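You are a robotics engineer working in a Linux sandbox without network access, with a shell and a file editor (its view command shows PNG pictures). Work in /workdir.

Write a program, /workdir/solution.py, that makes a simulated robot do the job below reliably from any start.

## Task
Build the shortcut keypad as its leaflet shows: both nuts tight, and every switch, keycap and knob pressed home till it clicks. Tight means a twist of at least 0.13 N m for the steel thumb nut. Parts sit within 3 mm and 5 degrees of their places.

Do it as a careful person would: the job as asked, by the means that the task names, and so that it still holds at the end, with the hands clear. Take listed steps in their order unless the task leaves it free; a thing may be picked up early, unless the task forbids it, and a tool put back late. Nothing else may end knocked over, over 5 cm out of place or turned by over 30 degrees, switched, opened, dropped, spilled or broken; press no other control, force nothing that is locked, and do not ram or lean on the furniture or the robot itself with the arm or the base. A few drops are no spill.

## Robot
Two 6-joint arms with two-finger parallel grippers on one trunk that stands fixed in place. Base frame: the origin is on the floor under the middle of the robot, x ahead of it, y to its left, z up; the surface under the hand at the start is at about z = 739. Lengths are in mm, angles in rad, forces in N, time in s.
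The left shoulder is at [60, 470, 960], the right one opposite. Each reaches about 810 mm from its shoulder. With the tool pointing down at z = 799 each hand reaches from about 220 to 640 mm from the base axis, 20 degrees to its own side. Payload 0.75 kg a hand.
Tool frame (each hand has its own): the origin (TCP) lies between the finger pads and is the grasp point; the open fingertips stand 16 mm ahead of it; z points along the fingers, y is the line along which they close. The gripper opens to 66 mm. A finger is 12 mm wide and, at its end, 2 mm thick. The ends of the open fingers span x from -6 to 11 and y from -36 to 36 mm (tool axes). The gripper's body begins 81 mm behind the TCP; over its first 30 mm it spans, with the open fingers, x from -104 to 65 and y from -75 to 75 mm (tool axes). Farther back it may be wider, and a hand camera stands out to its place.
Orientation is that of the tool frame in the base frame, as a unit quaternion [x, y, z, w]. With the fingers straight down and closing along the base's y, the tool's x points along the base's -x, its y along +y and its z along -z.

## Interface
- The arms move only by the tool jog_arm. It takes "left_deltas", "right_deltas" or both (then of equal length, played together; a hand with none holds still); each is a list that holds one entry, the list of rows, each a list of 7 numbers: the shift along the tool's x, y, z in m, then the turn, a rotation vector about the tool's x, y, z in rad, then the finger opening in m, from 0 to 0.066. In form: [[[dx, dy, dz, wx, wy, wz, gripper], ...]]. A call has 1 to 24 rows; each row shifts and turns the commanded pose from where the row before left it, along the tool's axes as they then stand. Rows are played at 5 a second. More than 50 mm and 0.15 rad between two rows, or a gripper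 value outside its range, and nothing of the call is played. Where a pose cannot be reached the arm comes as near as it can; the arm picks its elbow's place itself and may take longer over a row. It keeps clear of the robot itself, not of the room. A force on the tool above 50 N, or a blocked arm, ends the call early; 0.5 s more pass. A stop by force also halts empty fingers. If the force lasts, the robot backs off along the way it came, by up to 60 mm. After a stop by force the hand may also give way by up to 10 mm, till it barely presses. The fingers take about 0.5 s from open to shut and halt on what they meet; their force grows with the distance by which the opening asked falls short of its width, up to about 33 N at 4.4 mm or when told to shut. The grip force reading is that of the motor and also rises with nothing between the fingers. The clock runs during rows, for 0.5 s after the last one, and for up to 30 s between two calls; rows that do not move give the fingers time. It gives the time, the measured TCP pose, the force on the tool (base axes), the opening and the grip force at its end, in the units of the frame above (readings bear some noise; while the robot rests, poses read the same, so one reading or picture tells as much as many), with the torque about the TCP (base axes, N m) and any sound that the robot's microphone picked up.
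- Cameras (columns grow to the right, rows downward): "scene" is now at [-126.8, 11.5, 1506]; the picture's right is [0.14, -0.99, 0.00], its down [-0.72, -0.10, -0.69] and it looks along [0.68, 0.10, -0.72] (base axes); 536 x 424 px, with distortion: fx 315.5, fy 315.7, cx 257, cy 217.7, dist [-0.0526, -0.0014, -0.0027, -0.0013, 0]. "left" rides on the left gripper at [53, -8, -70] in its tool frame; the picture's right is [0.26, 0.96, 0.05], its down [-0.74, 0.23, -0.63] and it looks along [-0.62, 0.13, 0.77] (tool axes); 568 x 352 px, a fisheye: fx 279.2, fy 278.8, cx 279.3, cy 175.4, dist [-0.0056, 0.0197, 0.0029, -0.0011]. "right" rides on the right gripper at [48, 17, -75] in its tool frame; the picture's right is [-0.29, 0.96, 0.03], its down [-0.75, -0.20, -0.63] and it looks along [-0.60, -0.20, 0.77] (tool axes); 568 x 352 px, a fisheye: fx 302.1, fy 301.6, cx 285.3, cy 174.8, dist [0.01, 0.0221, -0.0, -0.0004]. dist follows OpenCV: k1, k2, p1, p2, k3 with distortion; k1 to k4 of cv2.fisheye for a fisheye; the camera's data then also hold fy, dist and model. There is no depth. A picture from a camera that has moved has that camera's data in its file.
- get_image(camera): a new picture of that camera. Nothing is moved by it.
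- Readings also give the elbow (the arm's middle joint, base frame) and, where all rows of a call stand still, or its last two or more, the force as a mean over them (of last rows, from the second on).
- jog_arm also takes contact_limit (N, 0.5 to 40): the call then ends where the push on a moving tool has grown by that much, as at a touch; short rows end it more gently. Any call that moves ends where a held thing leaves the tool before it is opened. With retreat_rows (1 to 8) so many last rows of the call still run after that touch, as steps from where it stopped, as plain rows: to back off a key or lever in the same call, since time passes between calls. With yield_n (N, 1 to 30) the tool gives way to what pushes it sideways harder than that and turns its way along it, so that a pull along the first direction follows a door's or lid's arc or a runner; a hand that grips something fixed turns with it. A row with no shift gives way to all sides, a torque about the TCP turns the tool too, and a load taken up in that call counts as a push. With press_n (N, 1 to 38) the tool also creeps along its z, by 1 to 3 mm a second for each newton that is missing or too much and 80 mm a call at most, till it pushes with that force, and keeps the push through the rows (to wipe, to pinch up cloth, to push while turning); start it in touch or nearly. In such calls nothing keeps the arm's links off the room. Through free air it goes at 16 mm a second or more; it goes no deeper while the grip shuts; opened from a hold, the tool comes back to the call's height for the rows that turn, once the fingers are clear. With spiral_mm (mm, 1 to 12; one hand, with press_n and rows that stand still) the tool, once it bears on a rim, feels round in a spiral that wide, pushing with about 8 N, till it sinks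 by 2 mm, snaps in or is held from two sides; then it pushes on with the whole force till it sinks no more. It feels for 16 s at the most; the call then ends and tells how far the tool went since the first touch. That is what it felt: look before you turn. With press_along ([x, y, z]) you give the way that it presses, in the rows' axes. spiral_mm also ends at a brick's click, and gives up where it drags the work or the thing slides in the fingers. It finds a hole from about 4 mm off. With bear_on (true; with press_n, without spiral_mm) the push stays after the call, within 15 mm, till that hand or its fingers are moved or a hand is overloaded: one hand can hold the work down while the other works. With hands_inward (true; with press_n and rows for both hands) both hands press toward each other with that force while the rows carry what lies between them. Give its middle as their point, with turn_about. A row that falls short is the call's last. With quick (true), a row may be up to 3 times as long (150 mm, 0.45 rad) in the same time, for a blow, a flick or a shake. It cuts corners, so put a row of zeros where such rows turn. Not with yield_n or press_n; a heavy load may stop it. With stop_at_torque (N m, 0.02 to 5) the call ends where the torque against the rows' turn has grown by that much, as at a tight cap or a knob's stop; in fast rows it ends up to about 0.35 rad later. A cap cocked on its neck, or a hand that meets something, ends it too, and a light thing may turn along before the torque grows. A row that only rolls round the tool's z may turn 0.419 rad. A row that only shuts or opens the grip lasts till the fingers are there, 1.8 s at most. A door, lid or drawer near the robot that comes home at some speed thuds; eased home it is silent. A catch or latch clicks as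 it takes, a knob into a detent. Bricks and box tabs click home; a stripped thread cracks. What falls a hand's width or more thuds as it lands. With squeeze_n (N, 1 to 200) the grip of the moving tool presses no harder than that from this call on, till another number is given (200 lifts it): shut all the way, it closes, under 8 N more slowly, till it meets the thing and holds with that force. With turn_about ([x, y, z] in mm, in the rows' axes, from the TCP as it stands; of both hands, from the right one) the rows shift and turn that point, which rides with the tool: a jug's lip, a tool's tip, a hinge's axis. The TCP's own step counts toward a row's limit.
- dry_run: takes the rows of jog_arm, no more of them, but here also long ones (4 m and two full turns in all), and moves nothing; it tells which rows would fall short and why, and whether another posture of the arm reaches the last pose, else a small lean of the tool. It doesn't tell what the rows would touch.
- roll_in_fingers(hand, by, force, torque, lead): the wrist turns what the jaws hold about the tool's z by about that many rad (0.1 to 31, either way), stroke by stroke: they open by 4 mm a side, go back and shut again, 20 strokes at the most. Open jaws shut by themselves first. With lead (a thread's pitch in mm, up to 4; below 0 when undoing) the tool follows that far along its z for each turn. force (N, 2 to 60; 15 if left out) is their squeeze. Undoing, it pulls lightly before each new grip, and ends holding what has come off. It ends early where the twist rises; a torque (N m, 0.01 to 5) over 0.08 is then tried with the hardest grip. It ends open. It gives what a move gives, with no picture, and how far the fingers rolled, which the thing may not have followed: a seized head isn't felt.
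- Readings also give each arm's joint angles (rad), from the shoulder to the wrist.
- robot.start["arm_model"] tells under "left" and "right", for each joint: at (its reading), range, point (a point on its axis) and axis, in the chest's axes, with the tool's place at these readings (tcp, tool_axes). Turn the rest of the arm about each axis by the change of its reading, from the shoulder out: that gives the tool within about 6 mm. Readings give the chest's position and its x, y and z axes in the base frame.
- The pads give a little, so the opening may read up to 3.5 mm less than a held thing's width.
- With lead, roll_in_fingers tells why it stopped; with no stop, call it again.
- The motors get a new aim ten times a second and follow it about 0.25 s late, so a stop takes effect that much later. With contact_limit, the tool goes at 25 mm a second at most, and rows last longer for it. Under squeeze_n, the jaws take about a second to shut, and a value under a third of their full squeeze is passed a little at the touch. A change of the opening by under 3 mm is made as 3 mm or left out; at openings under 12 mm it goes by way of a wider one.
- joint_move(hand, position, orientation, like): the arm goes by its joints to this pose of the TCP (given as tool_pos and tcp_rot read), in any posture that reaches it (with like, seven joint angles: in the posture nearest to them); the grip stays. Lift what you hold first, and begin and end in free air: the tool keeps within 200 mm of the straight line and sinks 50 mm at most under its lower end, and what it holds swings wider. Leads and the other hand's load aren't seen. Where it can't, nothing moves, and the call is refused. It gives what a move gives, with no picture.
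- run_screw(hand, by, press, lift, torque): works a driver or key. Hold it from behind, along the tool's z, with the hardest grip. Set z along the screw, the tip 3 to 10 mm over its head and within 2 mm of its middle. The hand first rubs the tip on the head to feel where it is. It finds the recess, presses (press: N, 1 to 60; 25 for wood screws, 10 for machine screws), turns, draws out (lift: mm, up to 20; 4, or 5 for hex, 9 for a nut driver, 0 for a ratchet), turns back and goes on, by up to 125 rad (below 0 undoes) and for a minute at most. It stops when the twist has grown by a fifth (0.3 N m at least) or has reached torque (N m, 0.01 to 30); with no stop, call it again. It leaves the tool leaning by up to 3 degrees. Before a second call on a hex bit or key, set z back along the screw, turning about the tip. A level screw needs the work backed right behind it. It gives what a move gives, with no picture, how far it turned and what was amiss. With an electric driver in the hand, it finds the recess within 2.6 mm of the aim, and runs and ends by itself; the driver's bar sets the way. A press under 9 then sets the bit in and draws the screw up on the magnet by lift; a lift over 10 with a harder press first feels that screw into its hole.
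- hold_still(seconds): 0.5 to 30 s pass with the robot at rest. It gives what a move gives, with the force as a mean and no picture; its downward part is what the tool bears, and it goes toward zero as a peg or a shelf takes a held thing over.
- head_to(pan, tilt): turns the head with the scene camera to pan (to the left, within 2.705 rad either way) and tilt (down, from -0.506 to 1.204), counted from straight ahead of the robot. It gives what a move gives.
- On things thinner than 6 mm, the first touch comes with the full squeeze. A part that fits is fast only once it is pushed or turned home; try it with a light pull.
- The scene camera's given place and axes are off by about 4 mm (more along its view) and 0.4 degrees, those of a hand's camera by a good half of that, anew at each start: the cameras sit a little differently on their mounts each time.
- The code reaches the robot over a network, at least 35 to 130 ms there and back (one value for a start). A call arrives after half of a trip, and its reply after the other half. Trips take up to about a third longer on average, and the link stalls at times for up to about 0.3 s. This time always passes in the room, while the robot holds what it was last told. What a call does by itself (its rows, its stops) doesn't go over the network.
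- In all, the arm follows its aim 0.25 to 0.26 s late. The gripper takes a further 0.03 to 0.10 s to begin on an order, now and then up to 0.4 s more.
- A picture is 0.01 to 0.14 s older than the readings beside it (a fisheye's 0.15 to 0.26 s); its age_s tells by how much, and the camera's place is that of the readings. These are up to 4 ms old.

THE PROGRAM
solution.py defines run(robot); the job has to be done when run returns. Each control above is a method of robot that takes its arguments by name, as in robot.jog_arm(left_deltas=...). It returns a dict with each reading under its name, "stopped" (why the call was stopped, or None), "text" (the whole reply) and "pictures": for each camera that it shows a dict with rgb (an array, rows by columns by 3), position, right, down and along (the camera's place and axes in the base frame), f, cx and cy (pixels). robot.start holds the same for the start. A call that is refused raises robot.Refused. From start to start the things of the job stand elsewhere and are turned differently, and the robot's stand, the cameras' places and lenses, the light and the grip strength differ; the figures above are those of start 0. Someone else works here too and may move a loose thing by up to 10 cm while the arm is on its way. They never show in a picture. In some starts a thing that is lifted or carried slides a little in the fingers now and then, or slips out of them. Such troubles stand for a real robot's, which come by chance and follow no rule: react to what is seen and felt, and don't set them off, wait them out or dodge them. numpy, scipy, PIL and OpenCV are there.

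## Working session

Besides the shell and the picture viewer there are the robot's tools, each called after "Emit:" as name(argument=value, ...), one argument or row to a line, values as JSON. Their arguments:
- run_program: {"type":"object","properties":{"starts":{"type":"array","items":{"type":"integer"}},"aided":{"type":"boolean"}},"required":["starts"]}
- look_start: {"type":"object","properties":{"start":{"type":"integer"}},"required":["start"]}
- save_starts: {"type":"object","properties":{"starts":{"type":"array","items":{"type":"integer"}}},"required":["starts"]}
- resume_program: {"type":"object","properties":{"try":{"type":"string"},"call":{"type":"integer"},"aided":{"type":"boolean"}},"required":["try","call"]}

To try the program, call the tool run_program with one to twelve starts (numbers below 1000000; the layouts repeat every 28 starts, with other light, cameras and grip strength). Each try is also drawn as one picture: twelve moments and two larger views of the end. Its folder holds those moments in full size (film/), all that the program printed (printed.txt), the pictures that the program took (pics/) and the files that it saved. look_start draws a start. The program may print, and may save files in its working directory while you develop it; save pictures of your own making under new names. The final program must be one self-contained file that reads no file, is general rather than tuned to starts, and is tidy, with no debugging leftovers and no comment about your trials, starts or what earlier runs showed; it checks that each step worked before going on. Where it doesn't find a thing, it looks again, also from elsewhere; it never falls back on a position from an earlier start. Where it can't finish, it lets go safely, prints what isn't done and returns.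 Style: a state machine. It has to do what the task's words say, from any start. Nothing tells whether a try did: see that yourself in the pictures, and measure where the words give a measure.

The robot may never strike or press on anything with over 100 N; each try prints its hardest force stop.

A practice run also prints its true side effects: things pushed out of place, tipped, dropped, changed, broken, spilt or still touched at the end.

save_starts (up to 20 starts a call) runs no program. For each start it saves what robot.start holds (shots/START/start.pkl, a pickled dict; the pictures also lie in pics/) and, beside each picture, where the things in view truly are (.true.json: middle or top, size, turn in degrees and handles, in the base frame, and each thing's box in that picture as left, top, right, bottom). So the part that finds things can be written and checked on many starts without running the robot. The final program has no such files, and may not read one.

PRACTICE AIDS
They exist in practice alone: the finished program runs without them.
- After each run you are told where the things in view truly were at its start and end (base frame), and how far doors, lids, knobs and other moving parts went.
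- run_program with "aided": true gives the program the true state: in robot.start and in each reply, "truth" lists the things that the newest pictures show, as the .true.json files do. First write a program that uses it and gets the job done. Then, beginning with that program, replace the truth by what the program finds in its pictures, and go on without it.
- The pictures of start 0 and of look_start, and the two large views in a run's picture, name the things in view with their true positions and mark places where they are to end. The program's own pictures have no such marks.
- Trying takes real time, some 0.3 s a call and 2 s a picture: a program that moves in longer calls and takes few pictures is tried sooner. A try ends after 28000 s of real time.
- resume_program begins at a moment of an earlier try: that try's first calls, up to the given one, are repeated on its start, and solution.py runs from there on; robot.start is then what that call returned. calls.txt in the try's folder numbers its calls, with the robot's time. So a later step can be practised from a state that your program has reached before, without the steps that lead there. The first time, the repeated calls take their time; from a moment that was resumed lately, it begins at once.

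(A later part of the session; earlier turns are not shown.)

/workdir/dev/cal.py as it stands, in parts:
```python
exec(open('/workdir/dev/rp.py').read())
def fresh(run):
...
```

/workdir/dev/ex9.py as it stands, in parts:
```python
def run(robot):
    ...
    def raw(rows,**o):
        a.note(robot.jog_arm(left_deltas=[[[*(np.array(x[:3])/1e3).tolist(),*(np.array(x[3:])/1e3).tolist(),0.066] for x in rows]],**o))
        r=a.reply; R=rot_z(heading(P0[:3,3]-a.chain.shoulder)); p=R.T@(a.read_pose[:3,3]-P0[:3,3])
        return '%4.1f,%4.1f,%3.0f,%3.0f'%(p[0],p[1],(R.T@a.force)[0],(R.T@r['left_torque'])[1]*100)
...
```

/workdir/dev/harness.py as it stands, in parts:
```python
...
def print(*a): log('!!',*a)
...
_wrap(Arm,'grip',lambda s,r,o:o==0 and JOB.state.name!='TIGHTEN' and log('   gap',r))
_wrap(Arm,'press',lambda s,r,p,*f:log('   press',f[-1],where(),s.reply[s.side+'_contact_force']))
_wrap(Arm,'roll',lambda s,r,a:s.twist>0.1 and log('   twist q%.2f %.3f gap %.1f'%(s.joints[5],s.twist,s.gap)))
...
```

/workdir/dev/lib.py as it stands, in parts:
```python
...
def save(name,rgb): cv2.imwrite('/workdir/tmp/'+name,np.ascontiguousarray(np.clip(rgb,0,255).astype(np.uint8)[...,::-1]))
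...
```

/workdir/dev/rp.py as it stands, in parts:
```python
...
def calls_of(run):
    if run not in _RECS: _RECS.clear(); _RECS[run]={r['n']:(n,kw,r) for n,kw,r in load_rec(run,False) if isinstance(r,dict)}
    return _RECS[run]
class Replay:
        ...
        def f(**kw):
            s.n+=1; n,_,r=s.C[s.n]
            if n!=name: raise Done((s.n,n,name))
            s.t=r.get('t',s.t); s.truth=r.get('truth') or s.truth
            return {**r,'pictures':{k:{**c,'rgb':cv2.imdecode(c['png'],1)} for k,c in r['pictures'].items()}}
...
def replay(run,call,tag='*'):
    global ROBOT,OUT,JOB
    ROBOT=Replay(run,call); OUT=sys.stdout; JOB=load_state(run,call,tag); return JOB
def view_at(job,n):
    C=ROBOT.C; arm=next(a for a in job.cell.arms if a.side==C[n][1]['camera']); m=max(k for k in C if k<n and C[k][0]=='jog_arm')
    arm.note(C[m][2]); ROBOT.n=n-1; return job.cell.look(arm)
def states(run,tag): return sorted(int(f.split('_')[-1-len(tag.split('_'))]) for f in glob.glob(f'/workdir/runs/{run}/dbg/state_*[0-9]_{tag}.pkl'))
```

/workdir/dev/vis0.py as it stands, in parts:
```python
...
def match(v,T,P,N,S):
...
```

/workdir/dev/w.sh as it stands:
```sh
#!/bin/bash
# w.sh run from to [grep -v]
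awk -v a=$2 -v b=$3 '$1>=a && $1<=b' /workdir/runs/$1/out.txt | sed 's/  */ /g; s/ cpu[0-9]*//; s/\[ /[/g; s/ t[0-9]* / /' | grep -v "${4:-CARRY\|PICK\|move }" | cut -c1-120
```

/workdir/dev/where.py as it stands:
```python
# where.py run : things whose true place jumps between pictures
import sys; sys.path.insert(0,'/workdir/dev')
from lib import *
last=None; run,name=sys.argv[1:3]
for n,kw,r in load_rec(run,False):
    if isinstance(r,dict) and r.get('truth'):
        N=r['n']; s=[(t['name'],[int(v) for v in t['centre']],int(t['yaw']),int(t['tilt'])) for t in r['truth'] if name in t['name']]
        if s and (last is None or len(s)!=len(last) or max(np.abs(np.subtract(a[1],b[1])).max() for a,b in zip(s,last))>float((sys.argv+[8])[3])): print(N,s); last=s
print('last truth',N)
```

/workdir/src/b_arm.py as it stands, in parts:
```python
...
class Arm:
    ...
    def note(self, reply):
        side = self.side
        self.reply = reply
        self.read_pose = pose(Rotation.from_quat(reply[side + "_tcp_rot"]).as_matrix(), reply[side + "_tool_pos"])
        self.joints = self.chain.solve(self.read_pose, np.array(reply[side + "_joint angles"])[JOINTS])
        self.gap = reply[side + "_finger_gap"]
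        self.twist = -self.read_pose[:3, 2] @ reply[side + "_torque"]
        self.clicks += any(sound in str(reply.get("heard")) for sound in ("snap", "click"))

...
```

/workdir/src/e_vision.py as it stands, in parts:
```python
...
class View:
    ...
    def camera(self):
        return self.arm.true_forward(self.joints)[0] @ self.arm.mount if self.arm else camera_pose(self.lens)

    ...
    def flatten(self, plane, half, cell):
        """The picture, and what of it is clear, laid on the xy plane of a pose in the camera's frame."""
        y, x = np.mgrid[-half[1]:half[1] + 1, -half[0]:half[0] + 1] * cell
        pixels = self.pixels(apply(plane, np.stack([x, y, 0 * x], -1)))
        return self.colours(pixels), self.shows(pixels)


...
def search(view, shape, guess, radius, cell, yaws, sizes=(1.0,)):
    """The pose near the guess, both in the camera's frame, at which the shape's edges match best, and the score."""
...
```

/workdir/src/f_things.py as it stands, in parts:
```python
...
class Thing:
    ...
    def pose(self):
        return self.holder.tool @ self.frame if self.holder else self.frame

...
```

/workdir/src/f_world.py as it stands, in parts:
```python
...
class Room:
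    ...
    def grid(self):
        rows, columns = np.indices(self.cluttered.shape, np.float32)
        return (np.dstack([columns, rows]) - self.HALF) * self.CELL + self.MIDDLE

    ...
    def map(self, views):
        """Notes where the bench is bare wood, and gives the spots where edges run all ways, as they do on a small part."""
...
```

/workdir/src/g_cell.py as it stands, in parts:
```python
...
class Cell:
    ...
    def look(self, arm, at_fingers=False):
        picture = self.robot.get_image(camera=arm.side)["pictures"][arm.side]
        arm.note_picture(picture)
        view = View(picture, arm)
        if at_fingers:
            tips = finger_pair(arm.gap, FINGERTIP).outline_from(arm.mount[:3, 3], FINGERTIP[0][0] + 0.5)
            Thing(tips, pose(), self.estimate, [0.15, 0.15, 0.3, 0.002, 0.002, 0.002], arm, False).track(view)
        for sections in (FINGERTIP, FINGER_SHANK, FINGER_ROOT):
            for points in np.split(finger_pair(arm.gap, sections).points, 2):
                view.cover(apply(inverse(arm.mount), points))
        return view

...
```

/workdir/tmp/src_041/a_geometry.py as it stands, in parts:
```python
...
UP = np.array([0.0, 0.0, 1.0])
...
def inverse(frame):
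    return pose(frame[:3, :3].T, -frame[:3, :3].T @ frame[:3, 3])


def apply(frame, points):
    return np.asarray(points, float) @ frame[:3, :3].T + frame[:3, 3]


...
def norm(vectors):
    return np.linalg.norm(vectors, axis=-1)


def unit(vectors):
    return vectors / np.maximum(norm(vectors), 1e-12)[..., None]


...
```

```bash
cd /workdir && dev/w.sh 043_start33 565 640 | cut -c1-110; echo ...; dev/w.sh 043_start33 660 780 'CARRY\|PICK\|move \|fit ' | cut -c1-110
```

```text
568 sits [0.5 0.1 24.7 -1.4 -0.5 -0.1] | steel thu 449 -95 z26 yaw-37 tilt0
568 FIND switch 1
574 inspect switch 0.90 tip0.0 [598. 380.8 2. ] col1 -0.05
574 PLAN left direct lean -0.00 at [597. 384. 767.] hind 0.00
582 gap 13.0
586 at [-1.9 2.2 44.1 0.5 1.2 0. ] | green key 432 78 z44 yaw176 tilt1
588 at [1.1 -1. 31.7 0.3 0. 0.4] | green key 434 75 z33 yaw176 tilt0
588 SEAT switch 1
590 at [-0. 0.9 19.5 0.9 0.5 0.3] | green key 433 76 z21 yaw175 tilt1
590 PRESS switch 1
591 press 8 [0.1 0.8 19.6 0.8 0.5 0.4] [3.6, -4.3, 10.6]
592 press 14 [0.2 0.8 19.6 0.6 0.4 0.4] [-1.5, 1.2, 19.7]
593 press 20 [0.2 0.9 19.6 0.6 0.3 0.4] [8.2, -9.5, 25.1]
594 press 26 [0.2 0.8 19.6 0.5 0.2 0.4] [-0.2, -0.8, 28.6]
595 press 1.0 [0. 0.8 19.6 0.5 0.5 0.5] [-7.1, 8.5, 7.3]
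597 CHECK switch 1
601 sits [-0.3 -0.1 19.8 0.2 1.4 -0.1] | green key 433 76 z20 yaw176 tilt2
601 PUSH_HOME switch 1
606 press 8 [-1. 0.4 19.9 1.3 0.9 -90. ] [7.0, -7.4, 13.8]
607 press 14 [-1. 0.4 19.9 1.3 0.9 -90. ] [0.6, 0.0, 17.8]
608 press 20 [-1. 0.4 19.9 1.3 0.9 -90. ] [2.5, -1.3, 26.0]
609 press 26 [-1. 0.4 19.9 1.3 0.9 -90. ] [9.3, -9.9, 30.4]
610 press 32 [-1. 0.4 19.9 1.3 0.9 -90. ] [12.4, -14.4, 37.3]
611 press 38 [-1. 0.4 19.9 1.3 0.9 -90. ] [14.7, -16.8, 44.6]
612 press 1.0 [-1. 0.4 19.9 1.3 0.9 -90. ] [-9.0, 10.1, 4.5]
613 !! switch 1: it did not click
613 RECOVER switch 1
619 CHECK switch 1
623 sits [-0.2 0. 19.6 0.2 1.3 -0. ] | green key 433 76 z20 yaw176 tilt2
623 PUSH_HOME switch 1
628 press 8 [0.2 0.1 19.6 1.2 0.9 -90. ] [8.5, -8.1, 17.5]
629 press 14 [0.2 0.1 19.6 1.2 0.9 -90. ] [5.8, -6.1, 18.9]
630 press 20 [0.2 0.1 19.6 1.2 0.9 -90. ] [-2.3, 1.8, 25.2]
631 press 26 [0.2 0.1 19.6 1.2 0.9 -90. ] [7.9, -8.6, 29.1]
632 press 32 [0.2 0.1 19.6 1.2 0.9 -90. ] [12.1, -12.8, 35.8]
633 >> stopped in row 3 (left hand): the force on the tool passed its limit at 50 N (the readings are from aft
633 !! switch 1: the left arm was stopped: stopped in row 3 (left hand): the force on the tool passed its limi
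633 RECOVER switch 1
639 CHECK switch 1
...
664 CHECK switch 1
668 sits [0. -0.4 19.1 0.8 -1.3 0.2] | green key 433 76 z19 yaw176 tilt2
668 PUSH_HOME switch 1
673 >> heard: snap
673 press 8 [-0.2 -0. 19. -0.4 -1.6 -89.7] [3.1, -4.3, 10.3]
674 press 1.0 [-0.2 -0. 19. -0.4 -1.6 -89.7] [8.6, -10.2, 9.6]
675 CHECK switch 1
679 sits [0. -0.1 17.3 0.4 0.1 -0.1] | green key 433 76 z18 yaw176 tilt0
679 FIND switch 2
683 inspect switch 0.79 tip0.0 [350.8 308.3 2.6] col2 0.16
683 PLAN left direct lean 0.00 at [354. 306. 768.] hind 0.00
690 gap 12.8
694 at [0.8 2.6 43.7 0.8 0.5 -0.2] | orange ke 429 54 z44 yaw-95 tilt1
696 at [0.2 0.3 30.3 -0. -0.3 0.1] | orange ke 432 53 z30 yaw-95 tilt1
696 SEAT switch 2
698 at [-0.1 0.3 20.1 -0.1 -0. 0.2] | orange ke 432 53 z21 yaw-95 tilt1
700 at [0.1 0.4 19.8 -0.1 0.4 0.8] | orange ke 431 53 z21 yaw-94 tilt1
701 PRESS switch 2
702 press 8 [0.2 0.2 19.9 -0.1 0.5 0.1] [9.0, -9.4, 15.3]
703 press 14 [0.2 0.1 20. -0.3 0.4 0.1] [10.1, -10.9, 19.1]
704 press 20 [0.3 0.3 19.9 -0.3 0.4 0. ] [11.4, -12.4, 26.0]
705 press 26 [0.3 0.2 19.9 -0.4 0.6 0.1] [6.0, -5.7, 29.5]
706 press 1.0 [0.3 0.5 19.9 -0.4 0.4 0.1] [-5.6, 7.6, 5.6]
708 CHECK switch 2
713 sits [-0.1 -0.3 20. -0.2 1.6 -0.3] | orange ke 431 53 z20 yaw-95 tilt2
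713 PUSH_HOME switch 2
721 press 8 [-0.1 0.3 20. -2.5 -0.3 179.8] [10.2, -10.9, 13.9]
722 press 14 [-0.1 0.3 20. -2.5 -0.3 179.8] [0.3, -0.1, 16.3]
723 press 20 [-0.1 0.3 20. -2.5 -0.3 179.8] [0.6, 2.1, 23.4]
724 press 26 [-0.1 0.3 20. -2.5 -0.3 179.8] [12.1, -14.6, 29.9]
725 press 32 [-0.1 0.3 20. -2.5 -0.3 179.8] [15.9, -17.5, 35.6]
726 press 38 [-0.1 0.3 20. -2.5 -0.3 179.8] [7.4, -9.0, 39.6]
727 press 1.0 [-0.1 0.3 20. -2.5 -0.3 179.8] [3.8, -3.8, 9.9]
728 !! switch 2: it did not click
728 RECOVER switch 2
734 CHECK switch 2
738 sits [-0.1 0. 20.2 -0. 1.6 0.2] | orange ke 431 53 z20 yaw-94 tilt2
738 PUSH_HOME switch 2
744 press 8 [0.1 -0.1 20.2 2.5 0. -179.7] [-4.0, 4.0, 10.6]
745 press 14 [0.1 -0.1 20.2 2.5 0. -179.7] [2.0, -3.7, 19.1]
746 press 20 [0.1 -0.1 20.2 2.5 0. -179.7] [1.7, -2.7, 22.0]
747 press 26 [0.1 -0.1 20.2 2.5 0. -179.7] [1.3, -1.4, 24.8]
748 press 32 [0.1 -0.1 20.2 2.5 0. -179.7] [14.8, -17.2, 37.5]
749 press 38 [0.1 -0.1 20.2 2.5 0. -179.7] [0.8, -1.9, 42.1]
750 >> stopped in row 3 (left hand): the force on the tool passed its limit at 51 N (the readings are from aft
750 !! switch 2: the left arm was stopped: stopped in row 3 (left hand): the force on the tool passed its limi
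750 RECOVER switch 2
756 CHECK switch 2
760 sits [-0.2 0.2 20. 0. 1.8 0.1] | orange ke 431 53 z20 yaw-94 tilt3
760 PUSH_HOME switch 2
768 press 8 [0.2 -0.3 20. 2.9 -0. -179.8] [7.8, -9.1, 16.9]
769 press 14 [0.2 -0.3 20. 2.9 -0. -179.8] [-3.7, 3.5, 17.6]
770 press 20 [0.2 -0.3 20. 2.9 -0. -179.8] [4.1, -4.7, 27.1]
771 press 26 [0.2 -0.3 20. 2.9 -0. -179.8] [0.3, -0.7, 30.2]
772 press 32 [0.2 -0.3 20. 2.9 -0. -179.8] [14.1, -17.3, 37.4]
773 press 38 [0.2 -0.3 20. 2.9 -0. -179.8] [12.4, -14.3, 41.1]
774 >> heard: snap | stopped in row 2 (left hand): the force on the tool passed its limit at 50 N (the reading
774 !! switch 2: the left arm was stopped: stopped in row 2 (left hand): the force on the tool passed its limi
774 RECOVER switch 2
780 CHECK switch 2
```

```bash
cd /workdir && cat > dev/ps.py <<'E'
import sys,re,glob
for pat in sys.argv[1:]:
  for d in sorted(glob.glob('/workdir/runs/'+pat)):
    print(d.split('/')[-1]); cur=None; out=[]; step=None
    for l in open(d+'/out.txt'):
        m=re.match(r'(\d+) t\d+ ([A-Z_]+) (.*) cpu',l)
        if m:
            cur=m[2]
            if cur in('SEAT','PRESS','PUSH_HOME') and m[3]!=step: step=m[3]; out.append('\n  %s@%s'%(step[:2]+step[-1],m[1]))
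            if cur in('PRESS','PUSH_HOME'): out.append('P' if cur=='PRESS' else 'H'); first=True; snap=False
            continue
        v=re.search(r'(at|sits|press \S+) \[([^\]]*)\]',l)
        if 'heard: snap' in l: snap=True; out.append('*') if cur=='SEAT' else 0
        if 'passed its limit' in l and '>>' in l: out.append('STOP')
        if not v: continue
        x=list(map(float,v[2].split()))
        if cur=='SEAT' and v[1]=='at': out.append('%.1f'%x[2])
        if cur in('PRESS','PUSH_HOME') and v[1].startswith('press') and snap: out.append('*%s'%v[1][6:]); snap=False
        if v[1]=='sits' and step and 'th' not in step: t=re.search(r'tilt(\d+)',l); out.append('(%.1f t%s)'%(x[2],t and t[1]))
    print(' '.join(out))
E
python3 dev/ps.py '043*' '042*'
```

```text
043_start28
STOP
043_start30

043_start33

  th1@322 28.6 28.6 
  th2@450 29.4 29.2 
  sw1@588 19.5 P (19.8 t2) H (19.6 t2) H STOP (19.9 t1) H STOP (19.1 t2) H *8 (17.3 t0) 
  sw2@696 20.1 19.8 P (20.0 t2) H (20.2 t2) H STOP (20.0 t3) H STOP (17.7 t0) H STOP 
  sw3@819 17.7 P (18.6 t0) H *8 (16.4 t0) 
  sw4@866 23.0 21.6 21.9 P (19.8 t2) H *8 (17.3 t0) 
  sw5@913 19.8 19.9 P (19.7 t2) H *8 (17.2 t0) 
  sw7@1134 19.1 P *14 (17.0 t0) 
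  ke1@1187 33.5 33.1 P *8 (31.6 t0) 
  ke2@1245 33.6 33.4 P *14 (31.9 t0) 
  ke3@1278 33.7 * 32.4 P (31.0 t0) 
  ke4@1310 35.6 32.9 P *8 (31.7 t0) 
  ke5@1340 33.1 33.1 P *8 (31.5 t0) 
  ke6@1371 29.0 29.4 28.8 P (23.8 t0)
043_start34

  th1@346 29.8 29.9 
  th2@489 29.0 29.4 
  sw1@679 19.5 P *14 (17.6 t0) 
  sw2@707 20.7 20.5 P *26 (17.7 t0) 
  sw3@741 19.6 19.7 P (18.6 t0) H *32 (17.3 t0) 
  sw4@794 19.5 P (18.8 t0) H *26 (17.4 t0) 
  sw5@838 21.9 19.6 19.4 P (19.5 t0) H *20 (17.0 t0) 
  sw7@988 18.3 P *26 (18.2 t0) 
  ke1@1020 32.3 P (33.0 t0) H *26 (31.3 t0) 
  ke2@1065 34.7 33.8 P *26 (31.3 t0) 
  ke3@1101 33.3 33.0 P (32.9 t0) H *26 (31.1 t0) 
  ke4@1149 32.8 P (33.4 t0) H *26 (31.3 t0) 
  ke5@1193 33.6 34.1 P (32.4 t0) H *26 (31.5 t0) 
  ke6@1242 28.9 30.5 P (30.5 tNone) 
  ke7@1389 33.1 32.7 32.6 P *26 (31.4 tNone) 
  kn1@1425 38.8 38.9 32.5 P (28.1 tNone) H *26 (27.1 tNone) 
  kn2@1473 37.7 37.7 37.0 37.1 P (28.4 tNone) H STOP (28.4 tNone) H STOP (26.9 tNone) H STOP (26.7 tNone) H STOP
043_start38

  th1@408 29.4 29.5 
  th2@564 29.5 30.0 29.5 29.6 
  sw1@715 19.0 P *14 (17.0 t0) 
  sw2@744 21.2 20.7 20.6 P *26 (17.9 t0) 
  sw3@780 22.8 22.6 22.5 22.7 22.9 23.0 22.6 19.0 P *8 (17.4 t0) 
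  sw4@822 20.7 19.6 P *8 (16.9 t0) 
  sw6@946 22.4 22.5 23.1 23.0 22.8 22.3 23.1 22.7 23.3 23.0 
  sw7@1065 22.4 22.3 22.1 22.5 22.4 20.1 20.1 21.8 22.0 22.2 22.0 22.1 23.0 22.9 25.3 25.0 24.9 24.8 24.9 23.6 20.8 20.7 P *14 (17.2 t0) 
  ke1@1208 33.9 33.6 33.2 P (30.7 tNone) H (30.7 tNone) H STOP (30.6 tNone) H STOP (31.0 tNone) H STOP
043_start41

  th1@507 27.3 
  th2@673 27.8 27.9 
  sw1@801 19.8 19.6 P (18.4 t0) H *26 (16.9 t0) 
  sw2@852 17.9 P (18.3 t0) H *26 (17.4 t0) 
  sw3@899 18.3 P *26 (16.8 t0) 
  sw4@928 17.9 P *26 (17.3 t0) 
  sw5@959 22.3 18.7 P *26 (18.3 t0) 
  sw6@992 19.1 P *26 (18.1 t0) 
  sw7@1044 23.4 23.1 23.1 20.6 20.5 P (18.6 t0) H *20 (17.6 t0) 
  ke1@1123 32.1 P (32.4 t0) H *26 (31.0 t0) 
  ke2@1167 33.9 33.7 P *14 (31.8 t0) 
  ke3@1199 33.1 33.1 P *26 (30.7 t0) 
  ke4@1231 32.2 32.1 P *26 (30.5 t0) 
  ke5@1267 32.4 P *26 (31.6 t0) 
  ke6@1302 31.5 P (32.8 t0) H *20 (30.9 t0) 
  ke7@1344 31.8 P (32.1 t0) H *26 (30.5 t0) 
  kn1@1388 38.0 37.9 P (26.3 tNone) 40.2 39.8 39.5 39.2 39.1 38.8 38.7 38.7 38.5 38.6 38.7 33.3 P (27.9 tNone) H *20 (27.8 tNone)
042_start29

  th1@568 29.6 29.3 29.4 29.2 29.4 29.3 29.6 29.4 29.6 29.7 26.8 
  th2@759 27.8 
  sw1@883 18.9 P *22 (17.1 t0) 
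  sw2@911 20.2 20.0 19.9 19.7 P *28 (17.1 t0) 
  sw3@951 18.2 P *16 (16.9 t0) 
  sw4@979 18.1 P *28 (17.7 t0) 
  sw5@1009 18.7 P *28 (18.8 t0) 
  sw6@1040 22.7 19.2 P *22 (18.6 t0) 
  sw7@1071 22.0 18.2 P *22 (18.1 t0) 
  ke1@1128 34.4 33.9 33.8 33.7 33.8 33.4 33.2 33.6 33.5 33.2 36.7 34.1 33.8 33.8 33.8 33.5 33.8 35.8 33.9 33.7 
  ke2@1247 33.9 34.0 33.9 34.1 33.8 33.8 34.0 33.9 33.7 33.8 36.5 34.0 34.2 34.2 33.9 33.7 33.6 33.7 33.9 33.4
042_start31

  th1@425 28.1 
  th2@534 28.7 
  sw1@748 21.3 21.9 20.2 19.8 19.9 19.7 P (20.3 tNone) H *38 (17.9 tNone) 
  sw2@805 19.1 P (19.4 tNone) H *16 (17.5 tNone) 
  sw3@873 19.1 P (22.0 tNone) 
  sw4@990 19.5 P (21.0 tNone)
042_start32

  th1@382 27.7 
  th2@609 28.8 
  sw1@764 18.8 P *22 (17.8 t0) 
  sw2@795 19.3 P (17.9 t0) H *16 (16.2 t0) 
  sw3@839 17.9 P *16 (17.4 t0) 
  sw4@872 20.8 17.8 P *22 (18.1 t0) 
  sw5@902 18.2 P *16 (17.7 t0) 
  sw6@930 19.9 18.3 P *16 (17.6 t0) 
  sw7@964 22.9 22.7 19.1 P *8 (16.8 t0) 
  ke2@1052 33.8 33.5 33.5 33.4 33.9 33.9 33.8 33.8 36.2 33.8 33.6 33.8 33.8 33.8 33.9 33.6 33.8
042_start37

  th1@352 26.6 
  th2@612 27.5 
  sw1@849 19.4 P (18.6 t0) H *8 (16.4 t0) 
  sw2@893 19.0 P *22 (17.6 t0) 
  sw3@921 18.2 P *8 (17.5 t0) 
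  sw5@1076 18.7 P *8 (17.6 t0) 
  sw6@1102 18.4 P *8 (17.1 t0) 
  sw7@1131 18.9 P *16 (17.9 t0)
```

```bash
cd /workdir && grep -A22 CRASH runs/043_start33/out.txt | grep -v '^ *[~^]*$' | tail -12 | cut -c1-170; dev/w.sh 043_start33 935 1095 'CARRY\|PICK\|move \|fit \|press' | cut -c1-110; echo; dev/w.sh 043_start34 860 925 | cut -c1-110
```

```text
    self.state = getattr(self, self.state.name.lower())()
  File "solution.py", line 2034, in g
    try: r=f(self)
  File "solution.py", line 1566, in survey
    cell.survey()
  File "solution.py", line 1343, in survey
    self.place_leaflet(views)
  File "solution.py", line 1359, in place_leaflet
    room.leaflet, _ = follow(sorted(views, key=shown)[:-7:-1], shape, room.leaflet, 1.0, 35, spaced(0.02, 0.02),
                             [10, 10, 10, 0.003, 0.03, 0.02], 4.0)
  File "solution.py", line 862, in follow
    start = search(view, shape, expected, radius, cell, yaws, sizes)[1]
936 >> heard: snap
938 CHECK switch 5
942 sits [-0.1 -0.2 17.2 0.2 0.4 0.1] | blue key 425 -17 z18 yaw86 tilt0
942 FIND switch 6
946 inspect switch 0.60 tip0.0 [419.5 199. 2.1] col6 0.56
946 PLAN left via [312. -19.] lean 0.10 at [421. 197. 768.] hind 0.00
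955 gap 13.6
956 SET_DOWN switch 6
967 inspect switch 0.76 tip1.8 [302.3 -5.6 1.1] col6 0.27
967 FIND switch 6
971 inspect switch 0.61 tip1.8 [303.2 -5.3 1.7] col6 0.56
971 PLAN right via [390. -376.] lean 0.50 at [301. -2. 764.] hind 0.04
979 gap 14.3
980 SET_DOWN switch 6
991 inspect switch 0.69 tip1.8 [380.3 -391.5 1.9] col6 0.37
991 FIND switch 6
995 inspect switch 0.66 tip1.8 [380.8 -391.3 1.2] col6 0.44
995 PLAN right via [390. -376.] lean 0.50 at [379. -395. 764.] hind 0.01
1007 unsettled [0.61 -0.27 0.72 -0.01]
1008 gap 14.3
1009 SET_DOWN switch 6
1019 inspect switch 0.22 tip1.4 [388.3 -390.5 -3. ] col6 1.43
1019 FIND switch 6
1023 inspect knob 0.37 tip0.0 [205.4 -388.5 -1.4] col1 2.10
1028 inspect keycap 0.43 tip1.9 [229.9 42.5 0.8] col2 1.72
1033 inspect keycap 0.09 tip1.9 [203. -470.7 0.4] col4 1.76
1037 inspect switch 0.20 tip1.8 [198.8 -330.8 1.9] col6 1.76
1041 inspect switch 0.20 tip0.0 [222.3 -63.1 -0.4] col4 2.15
1041 SURVEY switch 6
1092 parts 11 of 24 missing [] worst 0.37 scale 0.983
1092 !! SKIP switch 6
1092 FIND switch 7

861 press 8 [-0. -0. 19.4 0.7 -0.1 0. ] [6.3, -8.2, 11.8]
862 press 14 [-0. -0. 19.4 0.7 -0.1 0. ] [8.1, -9.9, 16.9]
863 >> heard: snap
863 press 20 [-0. -0. 19.4 0.7 -0.1 0. ] [9.0, -9.8, 18.6]
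864 press 1.0 [-0. -0. 19.4 0.7 -0.1 0. ] [-0.8, 1.5, 9.1]
865 CHECK switch 5
869 sits [0.2 0.3 17. 1. -0.2 0.5] | red key s 425 -17 z18 yaw0 tilt0
869 FIND switch 6
873 inspect switch 0.88 tip0.0 [536.7 150.1 0.6] col6 -0.01
873 PLAN left via [269. 22.] lean 0.10 at [539. 150. 762.] hind 0.00
879 fit part s0.48 v1.00 m0.4 [0.1 -0. 0.1 -0. 0. -0.1]
882 gap 13.7
883 SET_DOWN switch 6
894 inspect switch 0.52 tip0.0 [264.4 27.7 3.4] col6 0.79
894 FIND switch 6
898 inspect switch 0.51 tip0.0 [265.3 26.3 2.2] col6 0.78
898 PLAN right direct lean -0.00 at [268. 28. 763.] hind 0.06
902 fit part s0.38 v1.00 m0.9 [1.1 -0.3 0.8 -0. -0. 0.8]
902 fit part s0.39 v1.00 m0.9 [0.9 -0.3 1.6 -0. -0. 0.7]
904 fit part s0.33 v1.00 m0.6 [-0.1 -0.3 1.1 -0. -0. -0.9]
904 fit part s0.34 v1.00 m0.8 [-0.3 -0.2 1.6 -0. -0. -1.3]
904 !! switch 6: it is no longer there
904 RECOVER switch 6
911 FIND switch 6
915 inspect switch 0.52 tip0.0 [265.5 26.2 3.1] col6 0.79
915 PLAN right direct lean -0.00 at [262. 24. 764.] hind 0.00
919 fit part s0.32 v1.00 m1.9 [-2. 0.3 -0.1 0. 0. -4.4]
919 fit part s0.30 v1.00 m1.5 [-2.2 0.4 0.4 0. 0. -3.7]
921 fit part s0.27 v1.00 m1.8 [-2. -0.5 -0.5 0. 0. -4.8]
921 fit part s0.26 v1.00 m1.7 [-2.2 -0.4 0.2 0. 0. -4.6]
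921 !! switch 6: it is no longer there
921 RECOVER switch 6
```

```bash
cd /workdir && grep -A30 CRASH runs/043_start33/out.txt | tail -4 | cut -c1-200; python3 dev/show.py 043_start33 6 1.5 284,200,100,80 950 952 958 962 965 967 977 982 989 991 1017 1019 && cp tmp/m.png tmp/m1.png; python3 dev/show.py 043_start34 6 1.5 284,200,100,80 879 885 892 894 902 904 && python3 -c "
import cv2,numpy as np
a,b=cv2.imread('/workdir/tmp/m1.png'),cv2.imread('/workdir/tmp/m.png'); w=max(a.shape[1],b.shape[1])
cv2.imwrite('/workdir/tmp/m.png',np.vstack([np.pad(x,((0,0),(0,w-x.shape[1]),(0,0))) for x in (a,b)]))"; python3 dev/where.py 043_start33 'pink key switch' | tail -22 | cut -c1-120;  python3 dev/where.py 043_start34 'blue key switch' | tail -8 | cut -c1-120
```

```text
    return umr_maximum(a, axis, None, out, keepdims, initial, where)
ValueError: zero-size array to reduction operation maximum which has no identity

[950, 952, 958, 965, 967, 989, 991, 1017, 1019]
[879, 892, 894, 902, 904]
0 [('pink key switch', [417, 199, 749], -58, 0)]
956 [('pink key switch', [416, 199, 774], -57, 1)]
957 [('pink key switch', [309, -18, 764], -60, 1)]
959 [('pink key switch', [308, -19, 752], -60, 1)]
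961 [('pink key switch', [300, -8, 748], -56, 82)]
980 [('pink key switch', [299, -6, 770], 123, 101)]
981 [('pink key switch', [383, -379, 811], 60, 21)]
982 [('pink key switch', [384, -379, 765], 60, 21)]
984 [('pink key switch', [384, -378, 754], 60, 22)]
986 [('pink key switch', [374, -393, 748], -120, 127)]
1009 [('pink key switch', [378, -388, 774], -124, 102)]
1010 [('pink key switch', [384, -379, 764], 60, 23)]
1014 [('pink key switch', [381, -393, 748], -116, 107)]
last truth 1449
0 [('blue key switch', [543, 150, 746], -99, 0)]
883 [('blue key switch', [543, 150, 770], -99, 1)]
884 [('blue key switch', [302, 36, 808], 134, 2)]
885 [('blue key switch', [276, 23, 762], 120, 1)]
887 [('blue key switch', [276, 23, 749], 120, 1)]
961 [('blue key switch', [264, 32, 745], 135, 52)]
last truth 1570
```

View /workdir/tmp/m.png

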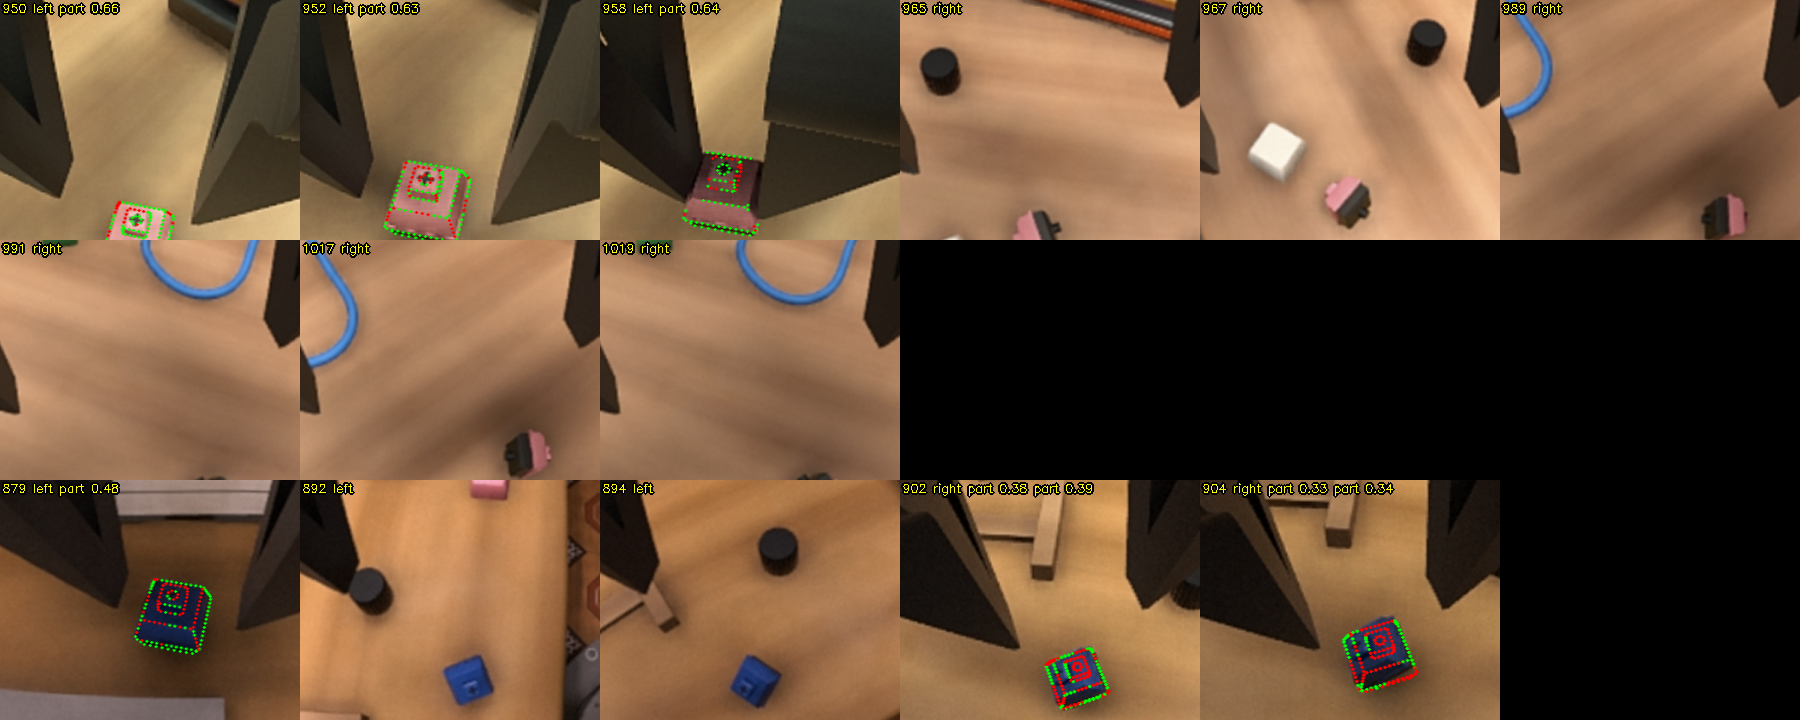

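```bash
cd /workdir && cat dev/lib.py | head -50; cat > dev/zm.py <<'E'
# zm.py run name mm cols calls... : zoom on the true place of a thing
exec(open('/workdir/dev/rp.py').read())
run,name,mm,cols=sys.argv[1],sys.argv[2],float(sys.argv[3]),int(sys.argv[4]); C=calls_of(run); ims=[]
want=[n for a in sys.argv[5:] for n in range(int(a.split('-')[0]),int(a.split('-')[-1])+1) if n in C and C[n][0]=='get_image']
S=sorted((int(f.split('state_')[1].split('_')[0]) for f in glob.glob(f'/workdir/runs/{run}/dbg/state_*')))
for n in want:
    j=replay(run,max(s for s in S if s<=max(n,S[1])))
    if ',' in name: p=np.array(list(map(float,name.split(','))))
    else: p=np.array(min(((abs(k-n+0.5),t['centre']) for k in C for t in C[k][2].get('truth') or [] if name in t['name']))[1])
    v=view_at(j,n); q=apply(inverse(v.camera),p); z=unit(q); up=v.camera[:3,:3].T@UP; x=unit(np.cross(z,up)); 
    im,_=v.flatten(pose(np.stack([x,np.cross(z,x),z],1),q),(110,110),mm/220); im=np.ascontiguousarray((255*(im/255)**0.7).clip(0,255).astype(np.uint8))
    cv2.putText(im,str(n),(2,12),0,0.45,(255,255,0)); ims.append(im)
save('m.png',grid(ims,cols))
E
python3 dev/zm.py 043_start33 'pink key switch' 36 8 965-1019
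```

```text
import pickle,glob,sys,os,json
sys.path.insert(0,'/workdir/dev')
from plot import plot,grid
import numpy as np, cv2
np.set_printoptions(precision=2,suppress=True,linewidth=220)
def rundir(name):
    return sorted(glob.glob(f'/workdir/runs/{name}'))[-1]
def load_rec(name,decode=True):
    out=[]
    with open(rundir(name)+'/rec.pkl','rb') as f:
        while True:
            try: e=pickle.load(f)
            except EOFError: break
            if decode and isinstance(e[2],dict):
                for c in e[2].get('pictures',{}).values(): c['rgb']=cv2.imdecode(c.pop('png'),1)
            out.append(e)
    return out
def save(name,rgb): cv2.imwrite('/workdir/tmp/'+name,np.ascontiguousarray(np.clip(rgb,0,255).astype(np.uint8)[...,::-1]))
def shot(s): return pickle.load(open(f'/workdir/shots/{s}/start.pkl','rb'))
def zoom(rgb,c,r,k,lines=(),text='',dots=()):
    rx,ry=(r,r) if np.isscalar(r) else r
    M=np.array([[k,0,k*(rx-c[0])],[0,k,k*(ry-c[1])]],float)
    im=cv2.warpAffine(np.clip(rgb,0,255).astype(np.uint8),M,(int(2*rx*k),int(2*ry*k)),flags=cv2.INTER_CUBIC)
    for pts,col in lines:
        cv2.polylines(im,[((np.asarray(pts)*k+M[:,2])*16).astype(np.int32)],False,col,1,cv2.LINE_AA,4)
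    for pts,col in dots:
        for p in np.asarray(pts).reshape(-1,2)*k+M[:,2]:
            if abs(p).max()<1e4: cv2.circle(im,(int(p[0]*16),int(p[1]*16)),14,col,-1,cv2.LINE_AA,4)
    im=im[::-1,::-1].copy()
    for i,t in enumerate(text.split('\n')):
        cv2.putText(im,t,(2,12+13*i),0,0.4,(0,0,0),3); cv2.putText(im,t,(2,12+13*i),0,0.4,(255,255,0),1)
    return im
```

View /workdir/tmp/m.png

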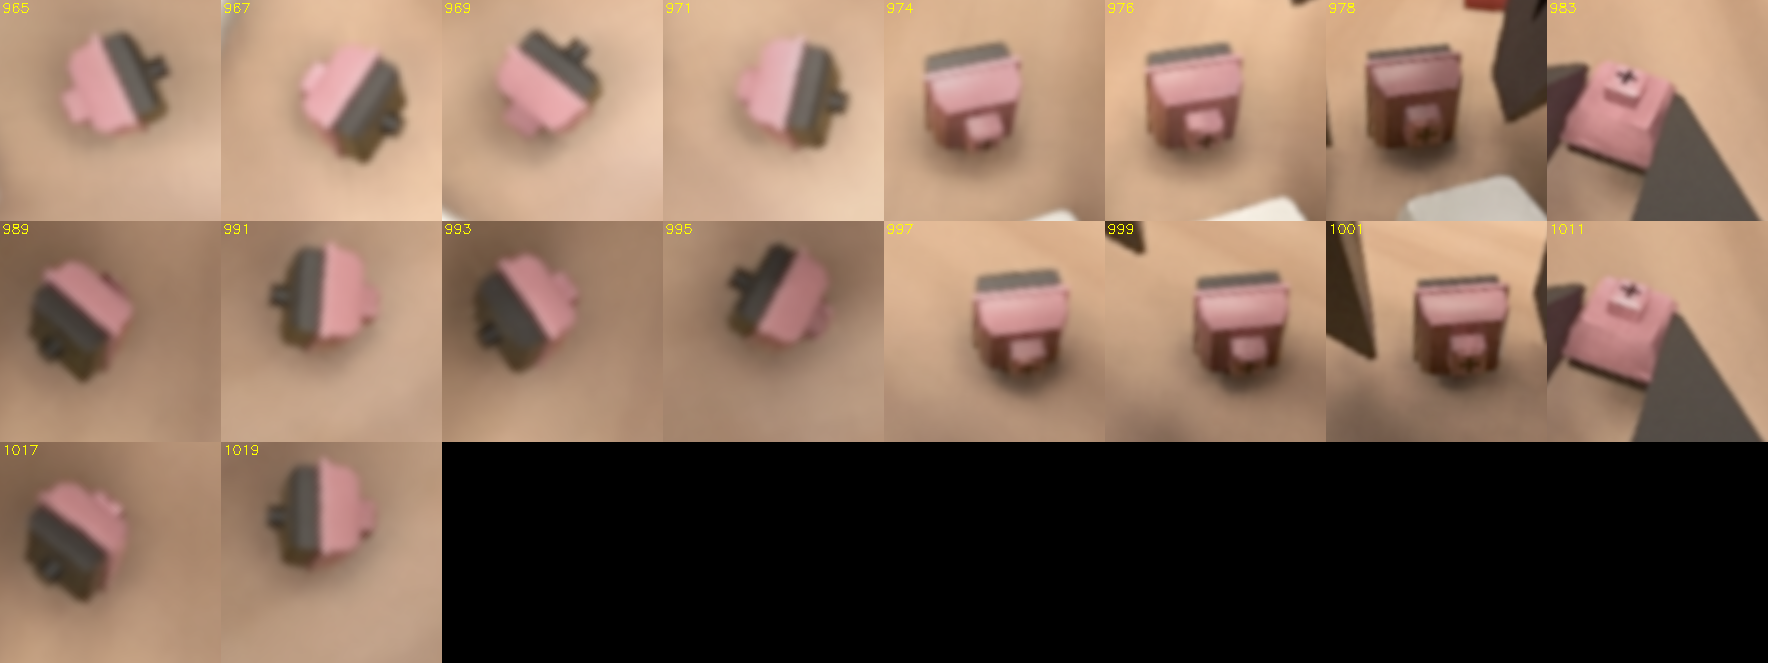

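```bash
cd /workdir && cat > dev/sd.py <<'E'
exec(open('/workdir/dev/rp.py').read())
import re
for pat in sys.argv[1:]:
  for d in sorted(glob.glob('/workdir/runs/'+pat)):
    run=d.split('/')[-1]; L=open(d+'/out.txt').read().split('\n')
    for i,l in enumerate(L):
        if 'SET_DOWN switch' in l:
            n=int(l.split()[0]); C=calls_of(run); res=next((x for x in L[i:] if 'inspect' in x),'')
            side='left' if 'left_deltas' in C[n+1][1] else 'right'; o=[]
            ks=[k for k in range(n+1,n+9) if k in C and C[k][0]=='jog_arm']
            for side in ('left','right'):
              op=[k for k in ks if side+'_deltas' in C[k][1] and len(C[k][1][side+'_deltas'][0])==1]
              if op: break
            if not op: continue
            k=op[0]; p=np.array(C[k][2][side+'_tool_pos'])
            for m in (k-2,k-1,k,k+1):
                ts=[t for t in C[m][2].get('truth') or [] if 'key switch' in t['name'] and norm(np.array(t['centre'][:2])-p[:2])<35]
                o.append('%s F%.0f %s'%((np.array(C[m][2][side+'_tool_pos'])-p).round(1),C[m][2][side+'_contact_force'][2],ts and (ts[0]['centre'][2],ts[0]['tilt'])))
            builtins.print(run[2:],k,' | '.join(o[:3]).replace('  ',' '),o[3].split()[-1],' '.join(res.split()[3:6]))
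E
python3 dev/sd.py '04[0-3]*'
```

```text
2_start29 366 [ 1.2 -1.3 6.9] F4 (747.0, 1) | [ 3. -2.3 5.8] F15 (746.0, 1) | [0. 0. 0.] F4 (746.0, 0) 0) switch 0.77 tip0.0
2_start29 389 [1.1 0.8 7.6] F3 (747.0, 1) | [1.2 1.6 6.5] F10 (746.0, 2) | [0. 0. 0.] F3 (746.0, 0) 0) switch 0.64 tip0.0
2_start31 110 [ 1.6 -3.3 9.4] F2 (735.0, 1) | [ 1.6 -2.9 8.3] F9 (734.0, 1) | [0. 0. 0.] F5 (734.0, 0) 0) switch 0.66 tip0.0
2_start31 695 [ 1.7 -2.1 9.4] F4 [] | [ 1.7 -1.8 6.6] F10 [] | [0. 0. 0.] F2 [] [] switch 0.74 tip0.0
2_start31 849 [ 2.5 -7.7 12.4] F2 [] | [ 1.4 -2.2 6.6] F12 [] | [0. 0. 0.] F6 [] [] switch 0.71 tip0.0
2_start31 961 [ 2.5 -3.1 8.8] F4 [] | [ 1.3 -2.  6.4] F15 [] | [0. 0. 0.] F3 [] [] switch 0.66 tip0.0
2_start37 131 [-0.9 -0.1 1.3] F3 (746.0, 1) | [0.1 0. 0. ] F12 (746.0, 1) | [0. 0. 0.] F1 (746.0, 0) 0) switch 0.83 tip0.0
3_start28 110 [0.8 2.2 9.3] F3 (750.0, 0) | [1. 2. 6.9] F8 (748.0, 0) | [0. 0. 0.] F5 (748.0, 0) 0) switch 0.66 tip0.0
3_start30 111 [-0.4 -1.  1.4] F3 (740.0, 0) | [ 0. -0.2 -0.1] F9 (738.0, 0) | [0. 0. 0.] F-0 (738.0, 0) 0) switch 0.92 tip0.0
3_start33 961 [ 0.3 -0.1 2.2] F2 (752.0, 1) | [0.3 0.1 0. ] F9 (749.0, 1) | [0. 0. 0.] F1 (748.0, 82) 101) switch 0.76 tip1.8
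3_start33 986 [1.8 1. 2.5] F2 (754.0, 22) | [-0.2 -0.1 0.3] F16 (753.0, 21) | [0. 0. 0.] F17 (748.0, 127) 101) switch 0.69 tip1.8
3_start33 1014 [-0.8 0.4 0.7] F8 (756.0, 22) | [0. 0. 0.1] F23 (756.0, 23) | [0. 0. 0.] F24 (748.0, 107) 101) switch 0.22 tip1.4
3_start33 1110 [-1.3 0.9 3.2] F3 (752.0, 1) | [-0.3 0.1 0. ] F7 (749.0, 2) | [0. 0. 0.] F0 (749.0, 0) 0) switch 0.71 tip0.0
3_start34 111 [0.6 0. 1.9] F3 (748.0, 2) | [0. 0. 0.] F10 (746.0, 2) | [0. 0. 0.] F0 (746.0, 0) 0) switch 0.61 tip0.0
3_start34 137 [ 1.8 -0.3 3.6] F3 (750.0, 1) | [0.1 0.1 0.1] F9 (746.0, 1) | [0. 0. 0.] F-1 (746.0, 0) 0) switch 0.78 tip0.0
3_start34 889 [0.3 0. 3. ] F2 (749.0, 1) | [ 0.  0.1 -0.1] F13 (746.0, 1) | [0. 0. 0.] F1 (746.0, 22) 36) switch 0.52 tip0.0
3_start34 963 [ 0.5 0.2 -0.1] F6 (745.0, 52) | [ 0.3 0.2 -0.1] F16 (745.0, 52) | [0. 0. 0.] F1 (745.0, 53) 53) switch 0.65 tip0.0
3_start38 924 [ 0.2 -0.6 5.1] F3 (742.0, 11) | [ 0.  0.1 -0.1] F17 (737.0, 11) | [0. 0. 0.] F6 (737.0, 6) 0) switch 0.71 tip0.0
3_start38 974 [-0.1 -0.7 3.6] F4 (747.0, 2) | [ 0. -0.4 0. ] F12 (743.0, 2) | [0. 0. 0.] F-0 (742.0, 117) 123) knob 0.33 tip1.6
3_start38 1105 [ 0.4 -1.3 4.4] F3 (742.0, 4) | [ 0.1 -0.2 -0.1] F10 (737.0, 5) | [0. 0. 0.] F1 (736.0, 110) 76) switch 0.83 tip1.4
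3_start38 1134 [ 2.2 -0.6 2.7] F3 (740.0, 5) | [ 0.4 0.1 -0.3] F9 (737.0, 5) | [0. 0. 0.] F-1 (737.0, 0) 0) switch 0.84 tip0.0
3_start41 223 [ 1.1 -1.3 7.5] F3 (739.0, 1) | [ 0.9 -1.7 4.5] F11 (737.0, 1) | [0. 0. 0.] F2 (736.0, 0) 0) switch 0.61 tip0.0
3_start41 304 [ 1. -1.  7.3] F4 (739.0, 1) | [ 1.1 -1.1 4.5] F14 (737.0, 1) | [0. 0. 0.] F4 (736.0, 0) 0) switch 0.79 tip0.0
```

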